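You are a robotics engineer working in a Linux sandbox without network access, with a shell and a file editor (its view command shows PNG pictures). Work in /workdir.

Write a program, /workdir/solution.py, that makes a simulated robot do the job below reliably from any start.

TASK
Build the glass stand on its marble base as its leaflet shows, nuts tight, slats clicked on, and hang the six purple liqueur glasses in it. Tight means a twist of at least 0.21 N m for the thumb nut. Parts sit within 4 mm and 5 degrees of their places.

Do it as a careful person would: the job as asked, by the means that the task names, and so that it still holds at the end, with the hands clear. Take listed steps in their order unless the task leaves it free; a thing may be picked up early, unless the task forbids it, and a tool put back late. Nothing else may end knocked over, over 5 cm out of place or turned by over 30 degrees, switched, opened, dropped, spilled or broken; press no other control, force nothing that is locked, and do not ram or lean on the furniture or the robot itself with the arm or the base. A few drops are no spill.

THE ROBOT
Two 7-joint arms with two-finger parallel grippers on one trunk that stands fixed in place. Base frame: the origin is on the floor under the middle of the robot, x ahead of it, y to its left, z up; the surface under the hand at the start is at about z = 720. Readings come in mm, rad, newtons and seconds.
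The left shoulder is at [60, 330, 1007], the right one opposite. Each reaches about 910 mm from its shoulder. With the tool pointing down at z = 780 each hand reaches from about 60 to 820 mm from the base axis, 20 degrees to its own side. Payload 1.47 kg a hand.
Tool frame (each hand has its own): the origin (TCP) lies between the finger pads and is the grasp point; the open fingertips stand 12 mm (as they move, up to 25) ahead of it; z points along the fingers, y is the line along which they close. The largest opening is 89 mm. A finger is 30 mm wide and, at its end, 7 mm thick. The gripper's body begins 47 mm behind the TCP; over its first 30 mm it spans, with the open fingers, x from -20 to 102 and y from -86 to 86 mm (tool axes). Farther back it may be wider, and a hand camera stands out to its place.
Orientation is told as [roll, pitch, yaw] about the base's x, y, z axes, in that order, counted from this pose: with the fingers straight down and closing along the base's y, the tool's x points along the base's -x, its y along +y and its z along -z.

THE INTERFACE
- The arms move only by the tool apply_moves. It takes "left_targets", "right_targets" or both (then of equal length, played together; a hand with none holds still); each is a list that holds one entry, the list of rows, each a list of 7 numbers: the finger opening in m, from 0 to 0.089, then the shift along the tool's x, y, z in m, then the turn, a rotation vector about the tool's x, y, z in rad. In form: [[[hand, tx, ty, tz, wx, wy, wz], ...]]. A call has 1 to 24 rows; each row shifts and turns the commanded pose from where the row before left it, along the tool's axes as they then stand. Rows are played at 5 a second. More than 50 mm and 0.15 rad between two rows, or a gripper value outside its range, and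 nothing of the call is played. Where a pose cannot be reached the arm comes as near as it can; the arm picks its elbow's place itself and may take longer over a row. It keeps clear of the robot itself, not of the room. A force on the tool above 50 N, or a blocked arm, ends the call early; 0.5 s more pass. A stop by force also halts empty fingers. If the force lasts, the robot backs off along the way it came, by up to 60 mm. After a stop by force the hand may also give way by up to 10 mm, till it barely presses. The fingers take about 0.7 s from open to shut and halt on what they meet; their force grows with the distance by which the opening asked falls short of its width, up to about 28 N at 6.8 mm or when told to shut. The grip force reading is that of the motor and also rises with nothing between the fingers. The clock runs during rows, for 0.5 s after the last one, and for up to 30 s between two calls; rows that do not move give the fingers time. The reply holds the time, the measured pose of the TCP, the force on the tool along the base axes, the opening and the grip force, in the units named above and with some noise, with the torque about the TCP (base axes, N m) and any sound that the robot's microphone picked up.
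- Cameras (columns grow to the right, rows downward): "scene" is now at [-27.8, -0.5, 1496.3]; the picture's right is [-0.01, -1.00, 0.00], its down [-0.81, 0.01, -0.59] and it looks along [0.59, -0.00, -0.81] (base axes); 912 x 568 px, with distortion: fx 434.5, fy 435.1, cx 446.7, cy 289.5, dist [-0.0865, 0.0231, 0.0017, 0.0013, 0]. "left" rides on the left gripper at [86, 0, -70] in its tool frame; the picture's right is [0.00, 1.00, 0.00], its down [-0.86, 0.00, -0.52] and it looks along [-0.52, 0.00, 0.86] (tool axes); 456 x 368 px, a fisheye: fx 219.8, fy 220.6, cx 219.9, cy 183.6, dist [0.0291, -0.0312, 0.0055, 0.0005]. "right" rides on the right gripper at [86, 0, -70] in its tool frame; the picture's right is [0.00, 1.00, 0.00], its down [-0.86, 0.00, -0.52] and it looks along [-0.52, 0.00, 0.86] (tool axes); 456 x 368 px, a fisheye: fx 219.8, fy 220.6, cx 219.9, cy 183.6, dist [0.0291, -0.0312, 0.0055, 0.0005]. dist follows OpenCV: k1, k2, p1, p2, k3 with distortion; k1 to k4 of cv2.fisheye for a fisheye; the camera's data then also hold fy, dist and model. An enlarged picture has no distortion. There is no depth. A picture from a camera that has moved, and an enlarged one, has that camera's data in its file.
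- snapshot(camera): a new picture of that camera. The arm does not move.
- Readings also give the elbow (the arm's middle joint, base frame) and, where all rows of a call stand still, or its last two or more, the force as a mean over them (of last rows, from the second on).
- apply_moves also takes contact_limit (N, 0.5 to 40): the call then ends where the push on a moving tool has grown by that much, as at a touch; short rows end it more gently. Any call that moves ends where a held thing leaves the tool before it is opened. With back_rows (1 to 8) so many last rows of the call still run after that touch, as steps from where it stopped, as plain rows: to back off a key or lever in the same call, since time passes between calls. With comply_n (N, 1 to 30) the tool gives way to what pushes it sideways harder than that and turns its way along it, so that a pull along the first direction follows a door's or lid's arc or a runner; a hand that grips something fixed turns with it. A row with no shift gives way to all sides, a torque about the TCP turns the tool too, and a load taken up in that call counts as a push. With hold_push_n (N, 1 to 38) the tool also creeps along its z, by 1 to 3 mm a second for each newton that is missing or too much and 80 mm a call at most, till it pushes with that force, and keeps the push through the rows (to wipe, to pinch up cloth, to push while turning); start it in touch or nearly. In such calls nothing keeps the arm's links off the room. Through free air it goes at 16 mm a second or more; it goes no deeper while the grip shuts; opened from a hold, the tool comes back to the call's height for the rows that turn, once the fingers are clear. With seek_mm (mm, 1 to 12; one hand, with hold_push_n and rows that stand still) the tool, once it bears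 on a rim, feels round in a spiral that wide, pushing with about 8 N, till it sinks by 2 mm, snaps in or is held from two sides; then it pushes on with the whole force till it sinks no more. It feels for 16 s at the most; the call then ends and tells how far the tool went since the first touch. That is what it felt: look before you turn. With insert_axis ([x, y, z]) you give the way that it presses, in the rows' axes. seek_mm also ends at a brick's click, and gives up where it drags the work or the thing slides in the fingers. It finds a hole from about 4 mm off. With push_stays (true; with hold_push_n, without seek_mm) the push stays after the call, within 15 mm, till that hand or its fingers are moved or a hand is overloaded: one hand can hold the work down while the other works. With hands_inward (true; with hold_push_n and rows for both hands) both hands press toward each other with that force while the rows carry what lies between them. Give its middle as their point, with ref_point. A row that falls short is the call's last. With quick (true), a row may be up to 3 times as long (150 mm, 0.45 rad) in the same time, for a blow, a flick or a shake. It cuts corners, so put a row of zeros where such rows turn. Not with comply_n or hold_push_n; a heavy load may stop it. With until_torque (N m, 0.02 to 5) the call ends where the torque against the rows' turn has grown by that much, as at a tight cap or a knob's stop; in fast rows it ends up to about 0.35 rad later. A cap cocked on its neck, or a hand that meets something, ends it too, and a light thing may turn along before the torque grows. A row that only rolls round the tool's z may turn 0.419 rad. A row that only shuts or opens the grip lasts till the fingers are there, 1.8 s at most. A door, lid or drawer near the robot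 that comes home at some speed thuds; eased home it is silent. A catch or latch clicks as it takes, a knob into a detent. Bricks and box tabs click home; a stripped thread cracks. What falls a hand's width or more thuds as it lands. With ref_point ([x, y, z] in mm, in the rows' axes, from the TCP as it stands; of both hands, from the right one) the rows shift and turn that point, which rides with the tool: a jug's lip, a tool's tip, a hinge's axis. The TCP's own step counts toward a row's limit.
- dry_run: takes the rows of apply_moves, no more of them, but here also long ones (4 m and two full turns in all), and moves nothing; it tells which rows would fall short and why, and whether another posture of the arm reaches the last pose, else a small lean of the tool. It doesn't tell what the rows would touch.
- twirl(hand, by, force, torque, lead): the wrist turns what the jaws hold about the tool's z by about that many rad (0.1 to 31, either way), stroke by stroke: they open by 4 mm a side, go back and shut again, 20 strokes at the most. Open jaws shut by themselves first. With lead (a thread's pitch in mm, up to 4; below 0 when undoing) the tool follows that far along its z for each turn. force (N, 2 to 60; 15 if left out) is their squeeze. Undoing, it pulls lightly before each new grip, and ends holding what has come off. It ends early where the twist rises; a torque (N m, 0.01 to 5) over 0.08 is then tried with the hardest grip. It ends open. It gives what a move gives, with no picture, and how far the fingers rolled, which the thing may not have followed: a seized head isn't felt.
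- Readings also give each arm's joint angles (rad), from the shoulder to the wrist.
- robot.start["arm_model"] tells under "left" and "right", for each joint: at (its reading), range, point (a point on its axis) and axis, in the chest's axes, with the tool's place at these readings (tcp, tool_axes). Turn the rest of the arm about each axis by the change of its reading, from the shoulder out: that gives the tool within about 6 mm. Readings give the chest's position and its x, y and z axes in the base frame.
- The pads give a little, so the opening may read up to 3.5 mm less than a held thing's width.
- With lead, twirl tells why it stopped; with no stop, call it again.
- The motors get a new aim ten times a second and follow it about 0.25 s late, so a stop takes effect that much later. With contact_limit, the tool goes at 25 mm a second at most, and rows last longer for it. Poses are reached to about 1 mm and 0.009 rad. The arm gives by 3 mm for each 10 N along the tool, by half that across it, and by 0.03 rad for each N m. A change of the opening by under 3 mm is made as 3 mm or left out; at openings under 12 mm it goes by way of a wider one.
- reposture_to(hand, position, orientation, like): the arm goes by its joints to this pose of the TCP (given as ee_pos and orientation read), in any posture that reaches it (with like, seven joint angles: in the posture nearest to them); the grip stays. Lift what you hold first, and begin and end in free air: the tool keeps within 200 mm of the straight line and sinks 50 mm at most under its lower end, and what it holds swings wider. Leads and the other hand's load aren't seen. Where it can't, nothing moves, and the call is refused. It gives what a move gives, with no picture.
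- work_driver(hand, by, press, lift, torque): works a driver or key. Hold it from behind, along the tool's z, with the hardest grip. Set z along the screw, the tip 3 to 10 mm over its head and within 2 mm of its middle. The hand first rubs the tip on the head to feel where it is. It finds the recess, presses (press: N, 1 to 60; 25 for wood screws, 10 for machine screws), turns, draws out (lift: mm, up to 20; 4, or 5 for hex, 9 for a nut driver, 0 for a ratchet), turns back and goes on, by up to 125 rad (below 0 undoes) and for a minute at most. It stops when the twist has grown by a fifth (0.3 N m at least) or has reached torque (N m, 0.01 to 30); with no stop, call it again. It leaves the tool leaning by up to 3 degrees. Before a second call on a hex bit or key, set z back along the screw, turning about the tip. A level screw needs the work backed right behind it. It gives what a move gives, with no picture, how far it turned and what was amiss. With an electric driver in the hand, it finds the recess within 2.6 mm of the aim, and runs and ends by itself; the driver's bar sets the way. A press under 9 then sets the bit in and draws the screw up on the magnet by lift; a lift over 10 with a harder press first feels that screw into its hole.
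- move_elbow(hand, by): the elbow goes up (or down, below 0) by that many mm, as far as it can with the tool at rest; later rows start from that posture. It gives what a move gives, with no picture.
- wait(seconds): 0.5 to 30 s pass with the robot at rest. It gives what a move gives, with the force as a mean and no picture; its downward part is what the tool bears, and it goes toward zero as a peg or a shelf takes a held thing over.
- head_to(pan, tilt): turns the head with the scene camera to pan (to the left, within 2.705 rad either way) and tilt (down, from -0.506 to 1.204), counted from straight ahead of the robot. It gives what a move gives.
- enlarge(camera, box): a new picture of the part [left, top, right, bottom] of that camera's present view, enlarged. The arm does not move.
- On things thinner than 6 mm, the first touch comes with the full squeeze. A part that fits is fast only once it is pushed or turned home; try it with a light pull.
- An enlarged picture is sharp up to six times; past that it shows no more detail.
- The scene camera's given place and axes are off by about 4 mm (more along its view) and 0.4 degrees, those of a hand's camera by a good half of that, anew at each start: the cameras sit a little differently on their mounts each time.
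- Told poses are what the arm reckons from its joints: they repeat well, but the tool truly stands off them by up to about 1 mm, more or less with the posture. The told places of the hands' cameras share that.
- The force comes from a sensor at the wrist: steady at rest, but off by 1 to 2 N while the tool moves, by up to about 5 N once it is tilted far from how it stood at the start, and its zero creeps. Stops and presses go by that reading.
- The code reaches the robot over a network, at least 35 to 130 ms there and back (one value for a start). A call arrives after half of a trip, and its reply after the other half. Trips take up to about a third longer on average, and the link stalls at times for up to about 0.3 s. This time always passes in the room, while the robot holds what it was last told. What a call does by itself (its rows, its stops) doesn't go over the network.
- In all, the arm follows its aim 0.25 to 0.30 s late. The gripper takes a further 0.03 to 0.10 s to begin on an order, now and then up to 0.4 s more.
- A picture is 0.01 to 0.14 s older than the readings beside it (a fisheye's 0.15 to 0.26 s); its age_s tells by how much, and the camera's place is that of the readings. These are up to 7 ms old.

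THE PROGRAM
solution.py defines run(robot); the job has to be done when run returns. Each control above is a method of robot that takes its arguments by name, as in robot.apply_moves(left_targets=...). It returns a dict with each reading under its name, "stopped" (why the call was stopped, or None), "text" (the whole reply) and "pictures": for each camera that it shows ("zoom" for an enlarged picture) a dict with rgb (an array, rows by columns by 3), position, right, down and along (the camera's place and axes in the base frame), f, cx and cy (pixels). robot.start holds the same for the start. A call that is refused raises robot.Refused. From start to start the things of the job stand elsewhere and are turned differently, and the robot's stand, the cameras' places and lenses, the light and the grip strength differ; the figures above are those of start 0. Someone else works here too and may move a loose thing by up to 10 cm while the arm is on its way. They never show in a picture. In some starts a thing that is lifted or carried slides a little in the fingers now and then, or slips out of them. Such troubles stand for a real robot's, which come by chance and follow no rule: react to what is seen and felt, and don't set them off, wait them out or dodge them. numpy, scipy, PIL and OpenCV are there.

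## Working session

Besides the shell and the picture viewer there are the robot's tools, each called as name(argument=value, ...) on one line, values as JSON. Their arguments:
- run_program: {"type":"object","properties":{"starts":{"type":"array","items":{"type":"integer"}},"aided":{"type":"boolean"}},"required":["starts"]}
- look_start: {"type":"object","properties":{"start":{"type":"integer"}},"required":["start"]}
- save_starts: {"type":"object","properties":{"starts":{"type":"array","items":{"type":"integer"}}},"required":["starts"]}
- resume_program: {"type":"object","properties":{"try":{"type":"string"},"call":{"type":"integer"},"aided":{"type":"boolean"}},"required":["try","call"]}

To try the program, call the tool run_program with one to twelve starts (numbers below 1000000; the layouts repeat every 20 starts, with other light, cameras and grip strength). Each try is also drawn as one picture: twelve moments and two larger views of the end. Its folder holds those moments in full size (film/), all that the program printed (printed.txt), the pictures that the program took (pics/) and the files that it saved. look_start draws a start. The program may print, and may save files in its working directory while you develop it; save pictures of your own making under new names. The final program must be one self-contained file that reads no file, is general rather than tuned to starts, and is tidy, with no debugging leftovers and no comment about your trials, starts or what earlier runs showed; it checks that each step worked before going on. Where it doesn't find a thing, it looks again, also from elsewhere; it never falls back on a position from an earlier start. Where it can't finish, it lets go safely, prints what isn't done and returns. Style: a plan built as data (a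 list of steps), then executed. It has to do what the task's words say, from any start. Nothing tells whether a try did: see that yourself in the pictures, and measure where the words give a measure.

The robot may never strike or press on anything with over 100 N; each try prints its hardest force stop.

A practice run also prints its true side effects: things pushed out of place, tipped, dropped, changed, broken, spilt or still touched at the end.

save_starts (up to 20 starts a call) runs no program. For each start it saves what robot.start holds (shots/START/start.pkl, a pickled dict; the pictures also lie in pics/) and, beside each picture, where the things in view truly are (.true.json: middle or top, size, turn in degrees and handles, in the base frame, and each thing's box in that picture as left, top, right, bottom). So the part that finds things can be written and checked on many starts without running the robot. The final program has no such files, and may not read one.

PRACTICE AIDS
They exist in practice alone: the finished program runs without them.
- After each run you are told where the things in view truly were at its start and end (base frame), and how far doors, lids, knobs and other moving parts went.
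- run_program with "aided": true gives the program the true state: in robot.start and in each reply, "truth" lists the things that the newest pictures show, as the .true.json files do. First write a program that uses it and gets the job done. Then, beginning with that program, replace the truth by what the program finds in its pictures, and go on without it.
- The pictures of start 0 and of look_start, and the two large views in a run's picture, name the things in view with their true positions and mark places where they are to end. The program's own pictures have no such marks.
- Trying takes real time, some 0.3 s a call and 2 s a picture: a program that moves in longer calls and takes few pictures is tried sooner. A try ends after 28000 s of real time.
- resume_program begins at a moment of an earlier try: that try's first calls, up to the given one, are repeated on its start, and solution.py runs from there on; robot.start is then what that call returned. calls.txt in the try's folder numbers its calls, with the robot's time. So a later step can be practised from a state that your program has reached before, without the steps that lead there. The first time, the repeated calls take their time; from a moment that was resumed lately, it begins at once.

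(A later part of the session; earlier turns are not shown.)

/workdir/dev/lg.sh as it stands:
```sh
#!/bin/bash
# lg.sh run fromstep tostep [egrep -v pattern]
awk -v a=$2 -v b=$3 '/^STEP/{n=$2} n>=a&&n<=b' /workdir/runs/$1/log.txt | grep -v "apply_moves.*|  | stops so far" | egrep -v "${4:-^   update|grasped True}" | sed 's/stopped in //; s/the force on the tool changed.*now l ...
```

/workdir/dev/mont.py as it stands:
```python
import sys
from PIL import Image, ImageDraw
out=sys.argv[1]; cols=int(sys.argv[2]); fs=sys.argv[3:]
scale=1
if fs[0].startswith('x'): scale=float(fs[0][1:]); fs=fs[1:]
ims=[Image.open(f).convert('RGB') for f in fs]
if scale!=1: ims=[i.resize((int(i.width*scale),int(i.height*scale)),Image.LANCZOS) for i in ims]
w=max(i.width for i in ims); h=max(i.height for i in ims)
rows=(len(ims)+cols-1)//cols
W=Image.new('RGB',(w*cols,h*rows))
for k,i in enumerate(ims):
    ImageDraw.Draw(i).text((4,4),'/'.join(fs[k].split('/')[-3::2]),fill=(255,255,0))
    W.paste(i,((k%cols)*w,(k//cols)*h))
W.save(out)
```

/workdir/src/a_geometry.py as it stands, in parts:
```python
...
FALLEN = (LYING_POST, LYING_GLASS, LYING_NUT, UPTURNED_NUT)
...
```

```bash
cd /workdir
W=210 dev/lg.sh 030_start72 99 99 '^   update|^   locate|^   joints' | head -120
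```

```text
STEP 99 drop post call 20
   grasp left post (672.1 280.4|0.446) tool (672.1 280.4 829.8|0 0 0.446) room 30.8 play 9 wrist 0.53
   close (672.1 280.4|0.446) -> (672.1 280.8|0.459) q0.65 d11
   hold  (-0.3 0.1 109.6|-.002 -.002 .003) -> (-0.5 0.4 109.1|-.001 0 .003) q0.91 d12
   grasped True w 24.0
      #37   [671.1, 281.4, 1018.7] F [-0.1, 0.0, -0.1] w 27.2 |  | heard: thud
STATE post(602.4 256.8|-0.167)0.80
STEP 99 drop post call 42
   grasp left post (603.3 255.7|-0.137) tool (603.3 255.7 829.8|0 0 1.434) room 46.2 play 9 wrist 1.57
   close (603.3 255.7|-0.137) -> (602.9 256.3|-0.140) q0.73 d16
   hold  (-0.4 -0.5 110.0|0.002 -.002 .003) -> (-0.1 -0.6 109.3|0.009 .008 .003) q0.89 d17
   grasped True w 24.0
      #58   [602.8, 256.1, 1019.7] F [-0.1, -0.3, -0.2] w 27.2 |  | heard: thud
STATE lying post(720.9 257.3 722.5|0.009 -.034 0.259)0.74
   SET ASIDE lying post (720.9 257.3 722.5|0.009 -.034 0.259)
STATE lying post(639.5 193.0 721.2|0.034 -.007 -1.771)0.83
   SET ASIDE glass (701.1 160.7|0)
   grasp left glass (701.0 160.8|0) tool (701.0 160.8 843.2|0 0 0.785) room 19.2 play 9 wrist 1.04
   close (701.0 160.8|0) -> (701.2 161.0|0) q0.74 d25
   hold  (-.0 0.2 122.8|0.004 .003 0) -> (-0.4 -0.1 122.6|0.003 .002 0) q0.83 d26
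   grasped True w 35.5
   hold  (-0.4 -0.1 122.6|0.003 .002 0) -> (-0.5 0.1 122.6|0.002 .002 0) q0.74 d28
      #98  cont=2.5 [450.5, 179.2, 842.9] F [-0.1, 0.1, 0.3] w 35.5 | row 15 (left hand): TOUCH | 
   put down  (450.4 179.2 888.2|0.011 -.004 0.523)
STATE lying post(639.0 192.3|-1.769)0.78
   SET ASIDE glass (581.2 94.7|0)
   grasp left glass (581.1 95.6|0) tool (581.1 95.6 843.2|0 0 0.262) room 28.1 play 9 wrist 0.68
   close (581.1 95.6|0) -> (582.0 95.5|0) q0.82 d32
   hold  (0.6 -0.4 123.1|0.002 .005 0) -> (0.5 -0.2 122.9|0.003 .005 0) q0.86 d33
   grasped True w 35.5
   hold  (0.5 -0.2 122.9|0.003 .005 0) -> (0.5 -0.4 122.8|0.006 .005 0) q0.81 d36
      #136  cont=2.5 [409.9, 300.0, 843.1] F [-0.5, 0.0, 0.6] w 35.5 | row 15 (left hand): TOUCH | 
   put down  (409.8 299.8 888.4|0.011 .006 0.787)
STATE lying post(638.5 192.5|-1.766)0.68
   SET ASIDE glass (693.0 95.6|0)
   grasp left glass (692.4 96.0|0) tool (692.4 96.0 843.2|0 0 0.524) room 64.3 play 9 wrist 0.88
   close (692.4 96.0|0) -> (693.1 96.3|0) q0.80 d40
   hold  (0.1 0.2 124.0|0 .001 -.002) -> (0.3 0.2 124.0|0.001 .001 -.002) q0.85 d41
   grasped True w 35.5
   hold  (0.3 0.2 124.0|0.001 .001 -.002) -> (0.4 0.1 124.0|0.001 0 -.002) q0.75 d43
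      #167  cont=2.5 [400.2, 59.7, 844.2] F [-0.2, -0.4, -0.1] w 35.5 | row 15 (left hand): TOUCH | 
   put down  (400.0 59.9 888.9|0.007 .002 0.523)
STATE lying post(638.9 192.1|-1.770)0.92
   grasp left lying post (639.2 191.8|-1.773) tool (638.5 188.0 755.8|0.490 -0.100 1.369) room 21.6 play 9 wrist 1.61
   close (639.2 191.8|-1.773) -> (639.2 192.0|-1.771) q0.66 d46
   hold  (14.0 -0.3 32.8|0.005 0.499 3.137) -> (13.7 0.5 32.3|0.004 0.498 3.140) q0.74 d47
   grasped True w 24.0
   hold  (-55.0 0.5 56.1|0 -1.073 3.140) -> (-55.1 0.2 55.7|0.001 -1.075 3.140) q0.74 d49
      #197  cont=2.5 [640.5, 212.4, 796.4] F [0.2, -0.3, 0.2] w 24.0 | row 15 (left hand): TOUCH | 
   put down  (640.4 252.4 816.9|-1.072 .004 1.567)
STATE post(640.1 188.5|0.040)0.59 lying post(728.7 248.3|0.378)0.89
   SET ASIDE lying post (728.7 248.3|0.378)
   grasp left lying post (728.8 248.4|0.379) tool (719.5 244.7 754.8|0 0 -2.763) room 18.0 play 9 wrist 3.65
   close (728.8 248.4|0.379) -> (729.0 248.3|0.376) q0.80 d54
   hold  (10.1 -.0 34.9|0.002 .002 3.141) -> (10.2 0.2 34.6|0.002 -.010 3.140) q0.79 d55
   grasped True w 24.0
   hold  (10.2 0.2 34.6|0.002 -.010 3.140) -> (10.4 0.2 34.5|0.002 -.011 3.141) q0.81 d57
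      #228  cont=5.0 [580.0, 279.4, 789.5] F [0.0, -0.4, -0.5] w 24.0 | row 11 (left hand): TOUCH | 
   put down something is in the way (580.0 279.4 789.5|0.009 0 -1.571)
trouble something is in the way
      #241 reposture_to  [560.4, 192.9, 1029.4] F [0.2, -0.7, -0.9] w 24.0 |  | 
   UNWIND [ 560.  193. 1029.] [ 1.43  0.79 -1.67  1.65  0.78  1.58  1.3 ] -> [ 0.72  0.15 -0.48  1.7   0.06  1.31  1.79]
   hold  (10.4 0.2 34.5|0.002 -.011 3.141) -> (10.7 -0.2 33.1|0.008 .038 3.141) q0.76 d64
      #248  cont=2.5 [720.0, 150.4, 754.8] F [0.2, -0.3, 0.1] w 24.0 | row 15 (left hand): TOUCH | 
   put down  (719.5 152.1 800.0|-.040 -.011 -1.571)
STATE post(639.8 189.0|0.020)0.87 lying post(720.0 160.0|1.571)1.00
   grasp left lying post (720.6 159.7|1.574) tool (720.5 189.5 751.3|-0.800 -.003 1.574) room 7.5 play 9 wrist 1.78
   close (720.6 159.7|1.574) -> (720.4 159.0|1.573) q0.78 d67
   hold  (-1.4 0.2 43.5|0.006 -0.794 0) -> (-1.4 0.1 42.4|0.002 -0.791 -.001) q0.91 d68
   grasped True w 24.0
   hold  (57.5 -0.1 85.1|0.004 0.780 -.001) -> (57.2 -0.1 85.3|0.003 0.778 0) q0.84 d70
      #283  cont=2.5 [709.3, 209.0, 821.0] F [0.0, -0.3, 0.3] w 24.0 | row 16 (left hand): TOUCH | 
   put down  (709.3 240.7 853.2|-0.780 -.005 -1.566)
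STEP 99 drop nut call 291
   grasp left nut (512.0 271.3|0.126) tool (512.0 271.3 750.6|0 0 2.220) room 4.5 play 9 wrist 2.35
   close (512.0 271.3|0.126) -> (512.6 269.3|-.022) q0.99 d74
      #301  cont=5.0 [513.4, 268.7, 757.0] F [0.4, -0.5, 0.8] w 36.8 | row 2 (left hand): TOUCH | 
   grasped something is in the way w 36.8
trouble something is in the way
STATE nut(510.4 267.7|-.007)0.91 nut(427.4 242.9|0.137)0.90
STEP 99 drop nut call 309
   grasp left nut (512.4 271.0|-0.212) tool (512.4 271.0 750.6|0 0 2.406) room 8.7 play 9 wrist 2.54
   close (512.4 271.0|-0.212) -> (512.8 269.7|-.023) q0.96 d81
   hold  (-0.2 0.1 30.5|-.002 -.004 -.003) -> (0.1 0.3 30.9|-.002 -.004 -.003) q0.95 d82
   grasped True w 28.0
      #329   [513.1, 269.9, 940.0] F [0.3, -0.4, 0.1] w 30.4 |  | heard: thud
STATE nut(511.6 271.8|-0.137)0.85 lying nut(440.1 245.1 723.0|-.012 -0.961 -.076)0.57
STATE nut(428.2 245.2|-0.283)0.93 nut(510.1 271.9|-.023)0.86
STEP 99 drop glass call 340
   grasp left glass (409.0 300.3|0) tool (409.0 300.3 843.2|0 0 0.785) room 53.5 play 9 wrist 0.87
   close (409.0 300.3|0) -> (408.7 300.6|0) q0.76 d88
   hold  (1.0 0.3 123.9|0 .002 0) -> (0.8 0.1 123.6|0 .002 0) q0.85 d89
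   grasped True w 35.5
      #359   [408.9, 300.3, 1033.7] F [0.1, -0.3, 0.2] w 39.2 |  | heard: thud
STATE 
STEP 99 drop glass call 364
   grasp left glass (407.8 300.1|0) tool (407.8 300.1 843.2|0 0 0.785) room 53.2 play 9 wrist 0.87
   close (407.8 300.1|0) -> (408.0 300.7|0) q0.76 d93
   hold  (-0.1 0.6 123.4|-.002 0 .001) -> (-0.2 0.3 123.4|-.002 -.001 .001) q0.86 d94
   grasped True w 35.5
      #381   [407.1, 300.1, 1033.8] F [0.1, 0.0, 0.0] w 39.2 |  | heard: thud
STATE lying glass(437.0 385.7 721.1|0.027 -.005 1.397)0.74
   grasp left lying glass (437.6 386.1 719.9|0 0 1.391) tool (433.4 363.2 754.4|-0.590 0.107 -1.751) room 28.0 play 9 wrist 4.44
   close (437.6 386.1 719.9|0 0 1.391) -> (437.3 386.0 719.9|0 0 1.384) q0.64 d99
      #398  cont=5.0 [439.2, 396.6, 803.7] F [0.5, -0.4, 0.5] w 44.5 | row 3 (left hand): TOUCH | 
   grasped something is in the way w 44.5
trouble something is in the way
STATE lying glass(436.7 384.3 721.1|0.027 -.005 1.392)0.70
      #410 reposture_to  [459.3, 368.7, 1022.7] F [0.4, -0.5, 0.0] w 44.5 |  | 
   UNWIND [ 459.  369. 1023.] [ 1.4  -0.35 -1.74  1.94  0.41  1.58 -2.11] -> [-0.58  0.09  0.09  1.9   0.64  1.73 -2.33]
   grasp left lying glass (437.4 385.4 719.9|0 0 1.395) tool (434.3 367.7 749.5|-0.886 0.157 1.395) room 23.7 play 9 wrist 1.30
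   close (437.4 385.4 719.9|0 0 1.395) -> (437.2 385.8 721.1|0.027 -.005 1.388) q0.74 d107
      #422  cont=5.0 [440.8, 403.8, 782.5] F [-0.1, -1.4, 1.8] w 44.0 | row 5 (left hand): TOUCH | 
   grasped something is in the way w 44.0
trouble something is in the way
STATE lying glass(437.1 384.2 719.9|0 0 1.383)0.77
   SET ASIDE lying glass (437.2 385.8 719.9|0 0 1.377)
   grasp left lying glass (437.3 385.1 719.9|0 0 1.393) tool (431.1 350.6 752.2|0 0 1.393) room 42.8 play 9 wrist 1.34
      #445  cont=5.0 [431.9, 350.6, 812.0] F [0.4, -0.5, 0.9] w 44.5 | row 9 (left hand): TOUCH | 
   grasped something is in the way w 44.5
```

```bash
cd /workdir; W=210 dev/lg.sh 030_start77 99 99 '^   update|^   locate|^   joints|grasped True' | head -64 | tail -60; python dev/mont.py /tmp/m.png 5 runs/030_start72/d0{46,49,56,81,99}* runs/030_start77/d0{14,15,16,17,18}*
```

```text
      #35   [605.9, 151.9, 1019.8] F [-0.3, 0.4, 0.0] w 27.2 |  | heard: thud
STATE lying post(655.5 91.1|-1.439)0.95 post(501.3 309.3|0.350)0.65
   SET ASIDE lying post (655.8 93.6 721.2|0.035 .005 -1.441)
   grasp left lying post (656.4 91.6 721.2|0.035 .005 -1.439) tool (649.3 145.6 762.0|-0.411 -.055 1.703) room 5.8 play 9 wrist 2.01
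   close (656.4 91.6 721.2|0.035 .005 -1.439) -> (655.9 91.3|-1.433) q0.81 d19
      #59  cont=5.0 [647.0, 145.4, 759.1] F [-0.5, -0.7, 0.0] w 33.2 | row 3 (left hand): TOUCH | 
   grasped something is in the way w 33.2
trouble something is in the way
STATE lying post(654.8 90.1 722.5|-.035 -.004 -1.466)0.89 post(507.5 312.2|0.311)0.84
   SET ASIDE lying post (655.6 93.8 721.2|0.035 .005 -1.441)
   grasp left lying post (656.6 91.6|-1.439) tool (650.2 139.9 756.8|-0.149 -.020 1.702) room 3.6 play 9 wrist 2.01
   close (656.6 91.6|-1.439) -> (655.6 91.2|-1.436) q0.76 d29
   hold  (42.6 0.1 43.7|-.004 -0.150 3.141) -> (42.7 0.1 43.5|-.004 -0.151 3.142) q0.81 d30
   hold  (42.7 0.1 43.5|-.004 -0.151 3.142) -> (42.8 -0.1 43.3|-.004 -0.151 -3.141) q0.87 d32
      #100  cont=2.5 [630.6, -130.8, 756.6] F [0.0, -0.2, 0.3] w 24.0 | row 15 (left hand): TOUCH | 
   put down  (629.6 -124.0 800.7|-0.149 -.004 1.574)
STATE post(507.5 312.2|0.311)0.84 lying post(630.0 -180.0|-1.571)1.00
      #107 reposture_to  [567.9, -217.2, 1022.1] F [-1.0, -1.7, 0.5] w 88.7 |  | 
   UNWIND [ 568. -217. 1022.] [ 1.92 -0.45 -1.7   1.84  0.06  1.13 -1.41] -> [-0.26  0.12  0.28  1.82  0.5   1.24 -1.72]
   grasp right lying post (630.9 -176.9 721.2|0.035 0 -1.575) tool (630.8 -202.0 756.1|0.535 -.002 -1.575) room 30.7 play 9 wrist 1.80
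   close (630.9 -176.9 721.2|0.035 0 -1.575) -> (631.6 -178.1 721.2|0.035 0 -1.575) q0.91 d35
   hold  (4.0 0.4 42.6|-.002 -0.497 -.001) -> (3.9 0.1 42.8|-.001 -0.498 .001) q0.93 d36
   hold  (72.6 0.2 66.7|-.002 1.073 .001) -> (72.5 0.5 66.7|-.005 1.072 .003) q0.90 d38
      #131  cont=2.5 [629.8, -176.4, 814.5] F [0.0, 1.1, -0.6] w 24.0 | row 15 (right hand): TOUCH | 
   put down  (629.5 -136.8 835.8|-1.077 .006 -1.574)
STATE post(629.7 -203.4|0.004)0.61 lying post(550.7 -63.7|-3.123)0.64 post(507.5 312.2|0.311)0.84
   SET ASIDE beam (490.7 -67.5|0.029)
   grasp right beam (488.7 -66.2|0.028) tool (488.7 -66.2 757.6|0 0 .028) room 4.3 play 9 wrist 0.52
   close (488.7 -66.2|0.028) -> (488.5 -66.5|0.025) q0.91 d44
   hold  (-0.4 0.9 38.2|0 -.004 .001) -> (-0.4 -0.2 38.1|0 -.005 0) q0.87 d45
   hold  (-0.4 -0.2 38.1|0 -.005 0) -> (-0.4 -0.2 38.2|0 -.005 .001) q0.91 d47
      #170  cont=2.5 [650.1, -389.1, 757.9] F [-0.7, -0.3, -0.2] w 24.0 | row 16 (right hand): TOUCH | 
   put down  (650.3 -390.0 803.3|0.007 -.002 -1.571)
STATE lying post(509.0 -65.3|0.023)0.67 post(627.8 -203.9|-.059)0.90 post(507.5 312.2|0.311)0.84
STATE post(627.8 -203.9|-.059)0.90 post(507.5 312.2|0.311)0.84
STEP 99 drop post call 178
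   grasp right post (629.5 -202.8|-.003) tool (629.5 -202.8 829.8|0 0 -1.574) room 64.4 play 9 wrist 1.79
   close (629.5 -202.8|-.003) -> (629.9 -203.3|-.023) q0.73 d51
   hold  (-0.2 -0.8 109.6|0.005 0 .002) -> (0.8 -0.9 109.7|0.008 .012 .001) q0.92 d52
      #193   [630.1, -203.6, 1020.3] F [-0.5, 0.0, -0.5] w 27.2 |  | heard: thud
STATE post(630.7 -201.8|0.137)0.67 post(507.5 312.2|0.311)0.84
STEP 99 drop nut call 198
   grasp left nut (619.6 292.0|0.147) tool (619.6 292.0 750.6|0 0 -2.471) room 4.0 play 9 wrist 3.88
   close (619.6 292.0|0.147) -> (619.7 294.4|0.109) q0.99 d56
   hold  (-0.2 0.2 31.1|0 0 .004) -> (-0.4 -0.1 31.4|0.001 .001 .004) q0.97 d57
      #218   [619.2, 294.4, 941.3] F [0.3, -0.2, 0.2] w 30.4 |  | heard: thud
STATE lying nut(653.2 205.7 720.4|0.192 -.004 1.547)0.75 nut(346.9 279.0|-0.174)0.82
STATE upturned nut(652.0 201.4|0.004)0.71 nut(346.9 279.0|-0.174)0.82
   grasp left upturned nut (652.2 199.9|-.045) tool (648.1 193.4 750.3|0.438 -0.280 1.002) room 5.4 play 9 wrist 1.23
   close (652.2 199.9|-.045) -> (651.8 199.5|-.019) q0.69 d64
      #243  cont=5.0 [646.2, 188.9, 757.9] F [-0.8, -0.2, 0.4] w 36.4 | row 2 (left hand): TOUCH | 
   grasped something is in the way w 36.4
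trouble something is in the way
STATE nut(347.0 279.0|0.135)0.82 nut(648.0 198.1|-0.197)0.81 lying nut(764.0 -22.0|1.581)0.74 lying nut(770.4 -103.2|1.469)0.63
   SET ASIDE lying nut (764.0 -22.0|1.581)
trouble the lying nut lies where no hand can take it
STATE nut(347.0 278.8|0.037)0.82 nut(648.1 197.9|-0.199)0.80 lying nut(764.3 -22.1|1.584)0.74 lying nut(770.2 -103.3|1.474)0.61
   SET ASIDE lying nut (764.3 -22.1|1.584)
trouble the lying nut lies where no hand can take it
STATE nut(347.2 279.1|-0.116)0.82 nut(648.3 198.2|-0.195)0.81 lying nut(764.3 -21.9|1.579)0.74 lying nut(770.5 -103.1|1.493)0.61 lying nut(592.6 363.9|2.061)0.57
```

View /tmp/m.png

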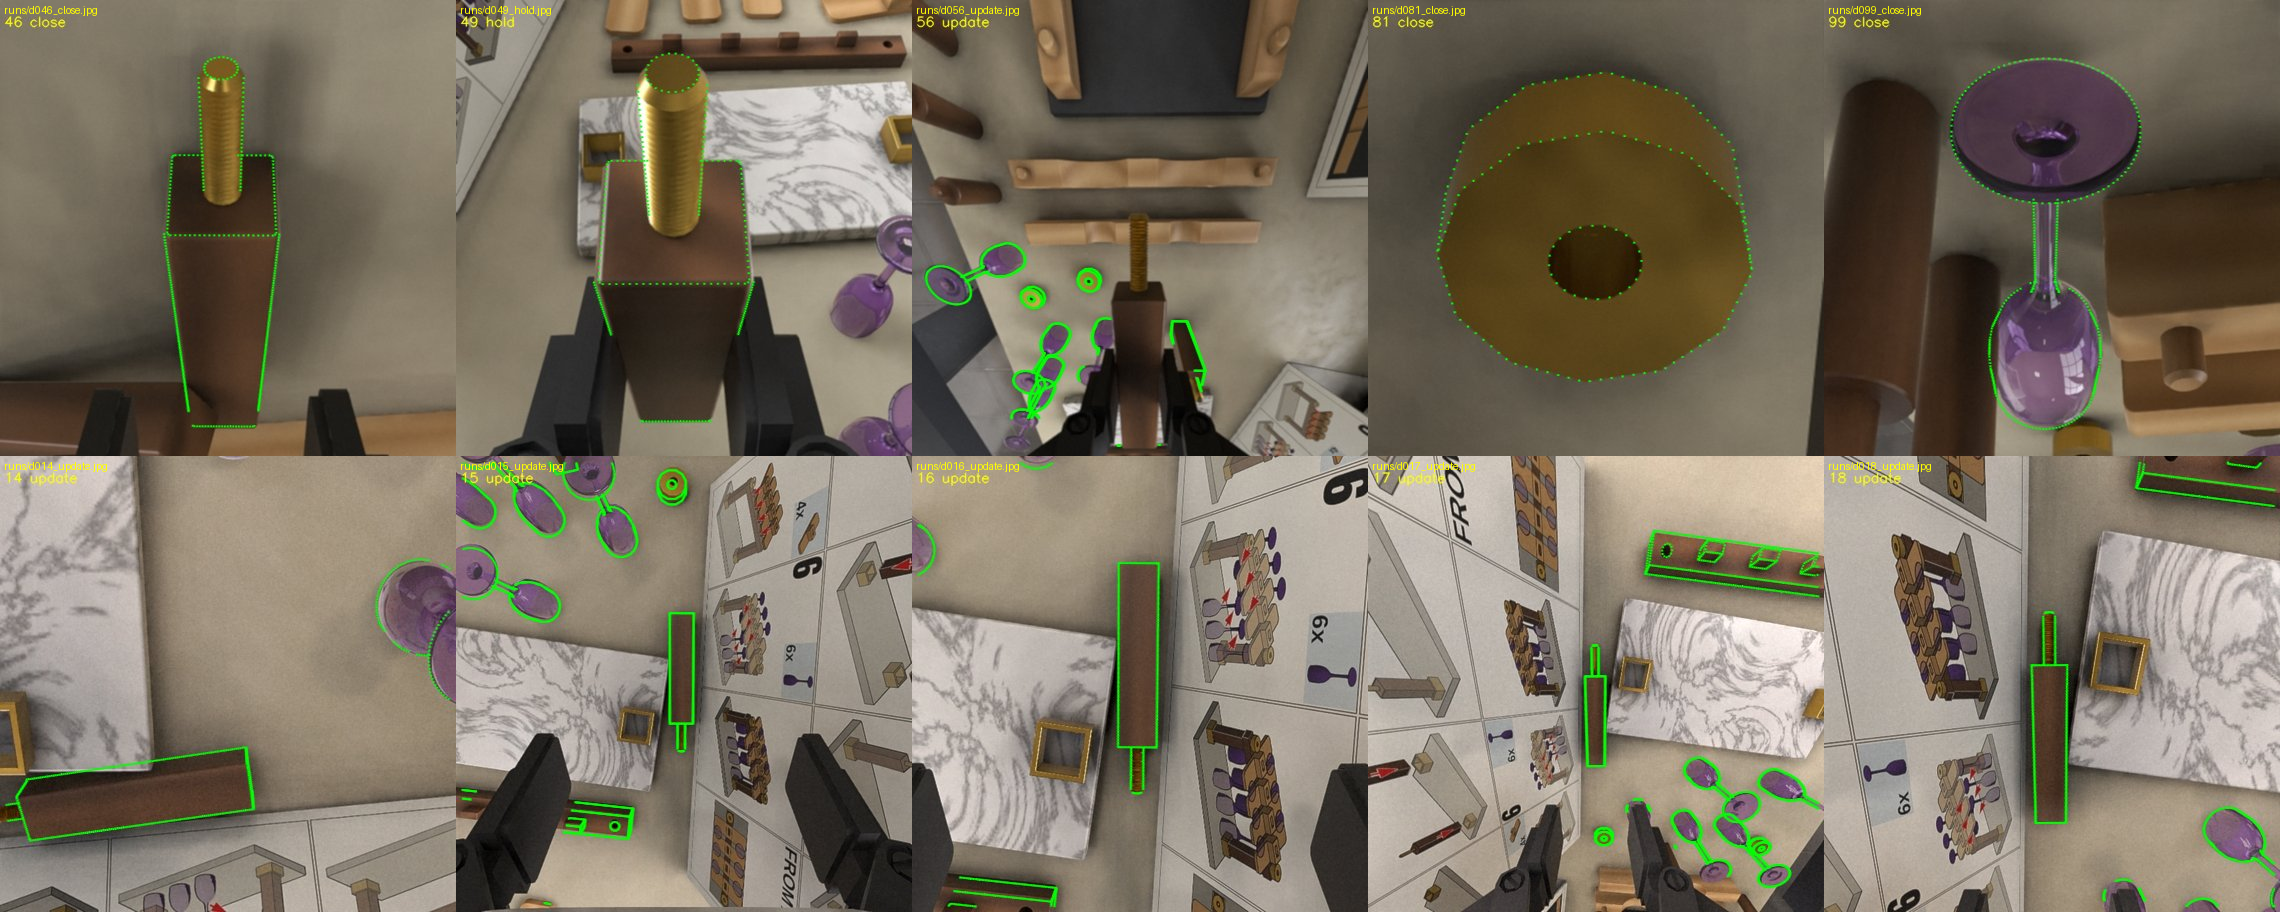

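```bash
cd /workdir; grep -A14 "STATE upturned" runs/030_start81/log.txt | egrep -v "update|grasped True" | cut -c1-170 | head -26; grep -A22 "STATE lying glass(208" runs/030_start83/log.txt | egrep -v "update|grasped True" | cut -c1-200; grep -A14 "STATE lying glass" runs/030_start80/log.txt | egrep "grasp left lying|grasp right lying|hold|cont|put" | tail -7 | cut -c1-170;  n=$(grep "does not sit" runs/030_start83/log.txt | grep -o "d[0-9]*$" | head -1 | tr -d d); python dev/mont.py /tmp/m.png 5 runs/030_start77/d06{2,3,4}* $(printf "runs/030_start83/d%03d*" $((n-1))) $(printf "runs/030_start83/d%03d*" $n)
```

```text
STATE upturned nut(389.0 348.2|-0.174)0.77 nut(580.2 316.2|0.185)0.77
   grasp left upturned nut (387.1 349.7|0.303) tool (381.4 354.9 750.3|-0.352 -0.382 -0.745) room 15.8 play 9 wrist 5.46
   close (387.1 349.7|0.303) -> (388.3 349.1|0.315) q0.65 d54
   hold  (8.3 -0.2 30.8|-.002 0.520 -3.141) -> (8.9 -0.1 30.8|-.002 0.562 -3.141) q0.60 d55
   hold  (-7.3 -0.1 31.5|0 -1.009 -3.141) -> (-7.0 0.3 31.7|0 -1.009 -3.140) q0.60 d57
      #227  cont=2.5 [469.7, -188.1, 747.0] F [-0.2, -0.1, 0.2] w 27.9 | row 13 (left hand): TOUCH | 
   put down  (436.2 -168.5 771.6|-0.496 -0.877 2.623)
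STATE lying nut(488.9 -197.6|-0.526)0.85 nut(580.2 316.2|0.185)0.77
      #238 reposture_to  [408.4, 524.4, 1030.3] F [0.0, 0.2, -0.3] w 37.2 |  | 
--
STATE upturned nut(500.4 -174.9|0.166)0.64 nut(580.2 316.2|0.185)0.77
   grasp right upturned nut (500.1 -174.7|-.048) tool (492.4 -174.3 750.3|-.025 -0.519 -.048) room 12.7 play 9 wrist 0.39
   close (500.1 -174.7|-.048) -> (501.1 -175.0|-.066) q0.63 d75
   hold  (8.1 -0.2 30.9|0.005 0.522 -3.139) -> (8.3 -.0 31.4|0.005 0.559 -3.140) q0.60 d76
   hold  (-7.9 -0.1 32.0|0.006 -1.012 -3.140) -> (-7.9 -0.3 32.2|0.006 -1.011 -3.140) q0.60 d78
      #324  cont=2.5 [469.2, -167.7, 746.1] F [0.0, -0.1, -1.2] w 27.9 | row 14 (right hand): TOUCH | 
   put down  (436.5 -148.7 769.9|-0.515 -0.874 2.611)
STATE lying nut(488.3 -178.3|-0.529)0.85 nut(580.2 316.2|0.185)0.77
STATE lying glass(208.3 7.9 722.6|0.015 .053 2.870)0.62
   SET ASIDE lying glass (208.3 7.9 722.6|0.015 .053 2.870)
   grasp left lying glass (210.3 7.0 719.9|0 0 2.709) tool (239.5 -6.5 765.7|0 0 -0.432) room 27.9 play 9 wrist 0.65
   close (210.3 7.0 719.9|0 0 2.709) -> (211.7 7.2 719.9|0 0 2.691) q0.39 d59
   grasped False w 43.7
STATE lying glass(210.7 7.0 719.9|0 0 2.688)0.75
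   SET ASIDE lying glass (210.7 7.0 719.9|0 0 2.688)
   grasp left lying glass (210.6 7.2 719.9|0 0 2.686) tool (239.5 -6.9 765.7|0 0 -0.456) room 28.8 play 9 wrist 0.63
   close (210.6 7.2 719.9|0 0 2.686) -> (210.3 8.3 719.9|0 0 2.687) q0.44 d63
   hold the lying glass does not sit in the fingers as it should (32.1 -0.4 45.4|0.005 0 -3.139) -> (32.1 -0.4 45.4|0.005 0 -3.139) q1.00 d64
   grasped the lying glass does not sit in the fingers as it should w 33.2
trouble the lying glass does not sit in the fingers as it should
   locate True (464.1 -39.0|-.006) -> (463.7 -38.9|-.006) q0.94 d[65]
   locate True (463.7 -38.9|-.006) -> (464.0 -39.1|-.006) q0.85 d[66]
      #385  cont=2.5 [390.1, -100.4, 844.0] F [-0.4, 0.1, 0.6] w 35.5 | row 15 (left hand): TOUCH | 
   put down  (389.9 -100.0 889.0|0.002 .002 .004)
   grasp left lying glass (571.8 147.4 722.6|0.020 -.051 0.363) tool (548.2 138.5 755.8|-0.194 0.509 -2.778) room 35.2 play 9 wrist 3.88
   hold  (38.7 -0.2 15.3|-.002 0.596 -3.140) -> (38.0 -0.3 20.3|-.002 0.562 -3.141) q0.68 d91
   hold  (-17.8 -0.3 34.5|-.001 -1.009 -3.141) -> (-18.2 -0.1 34.5|-.002 -1.012 3.141) q0.72 d93
      #413  cont=2.5 [554.9, 189.8, 755.1] F [0.0, 0.2, 0.0] w 32.8 | row 14 (left hand): TOUCH | 
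   put down  (564.9 226.5 779.1|-0.970 0.262 1.306)
```

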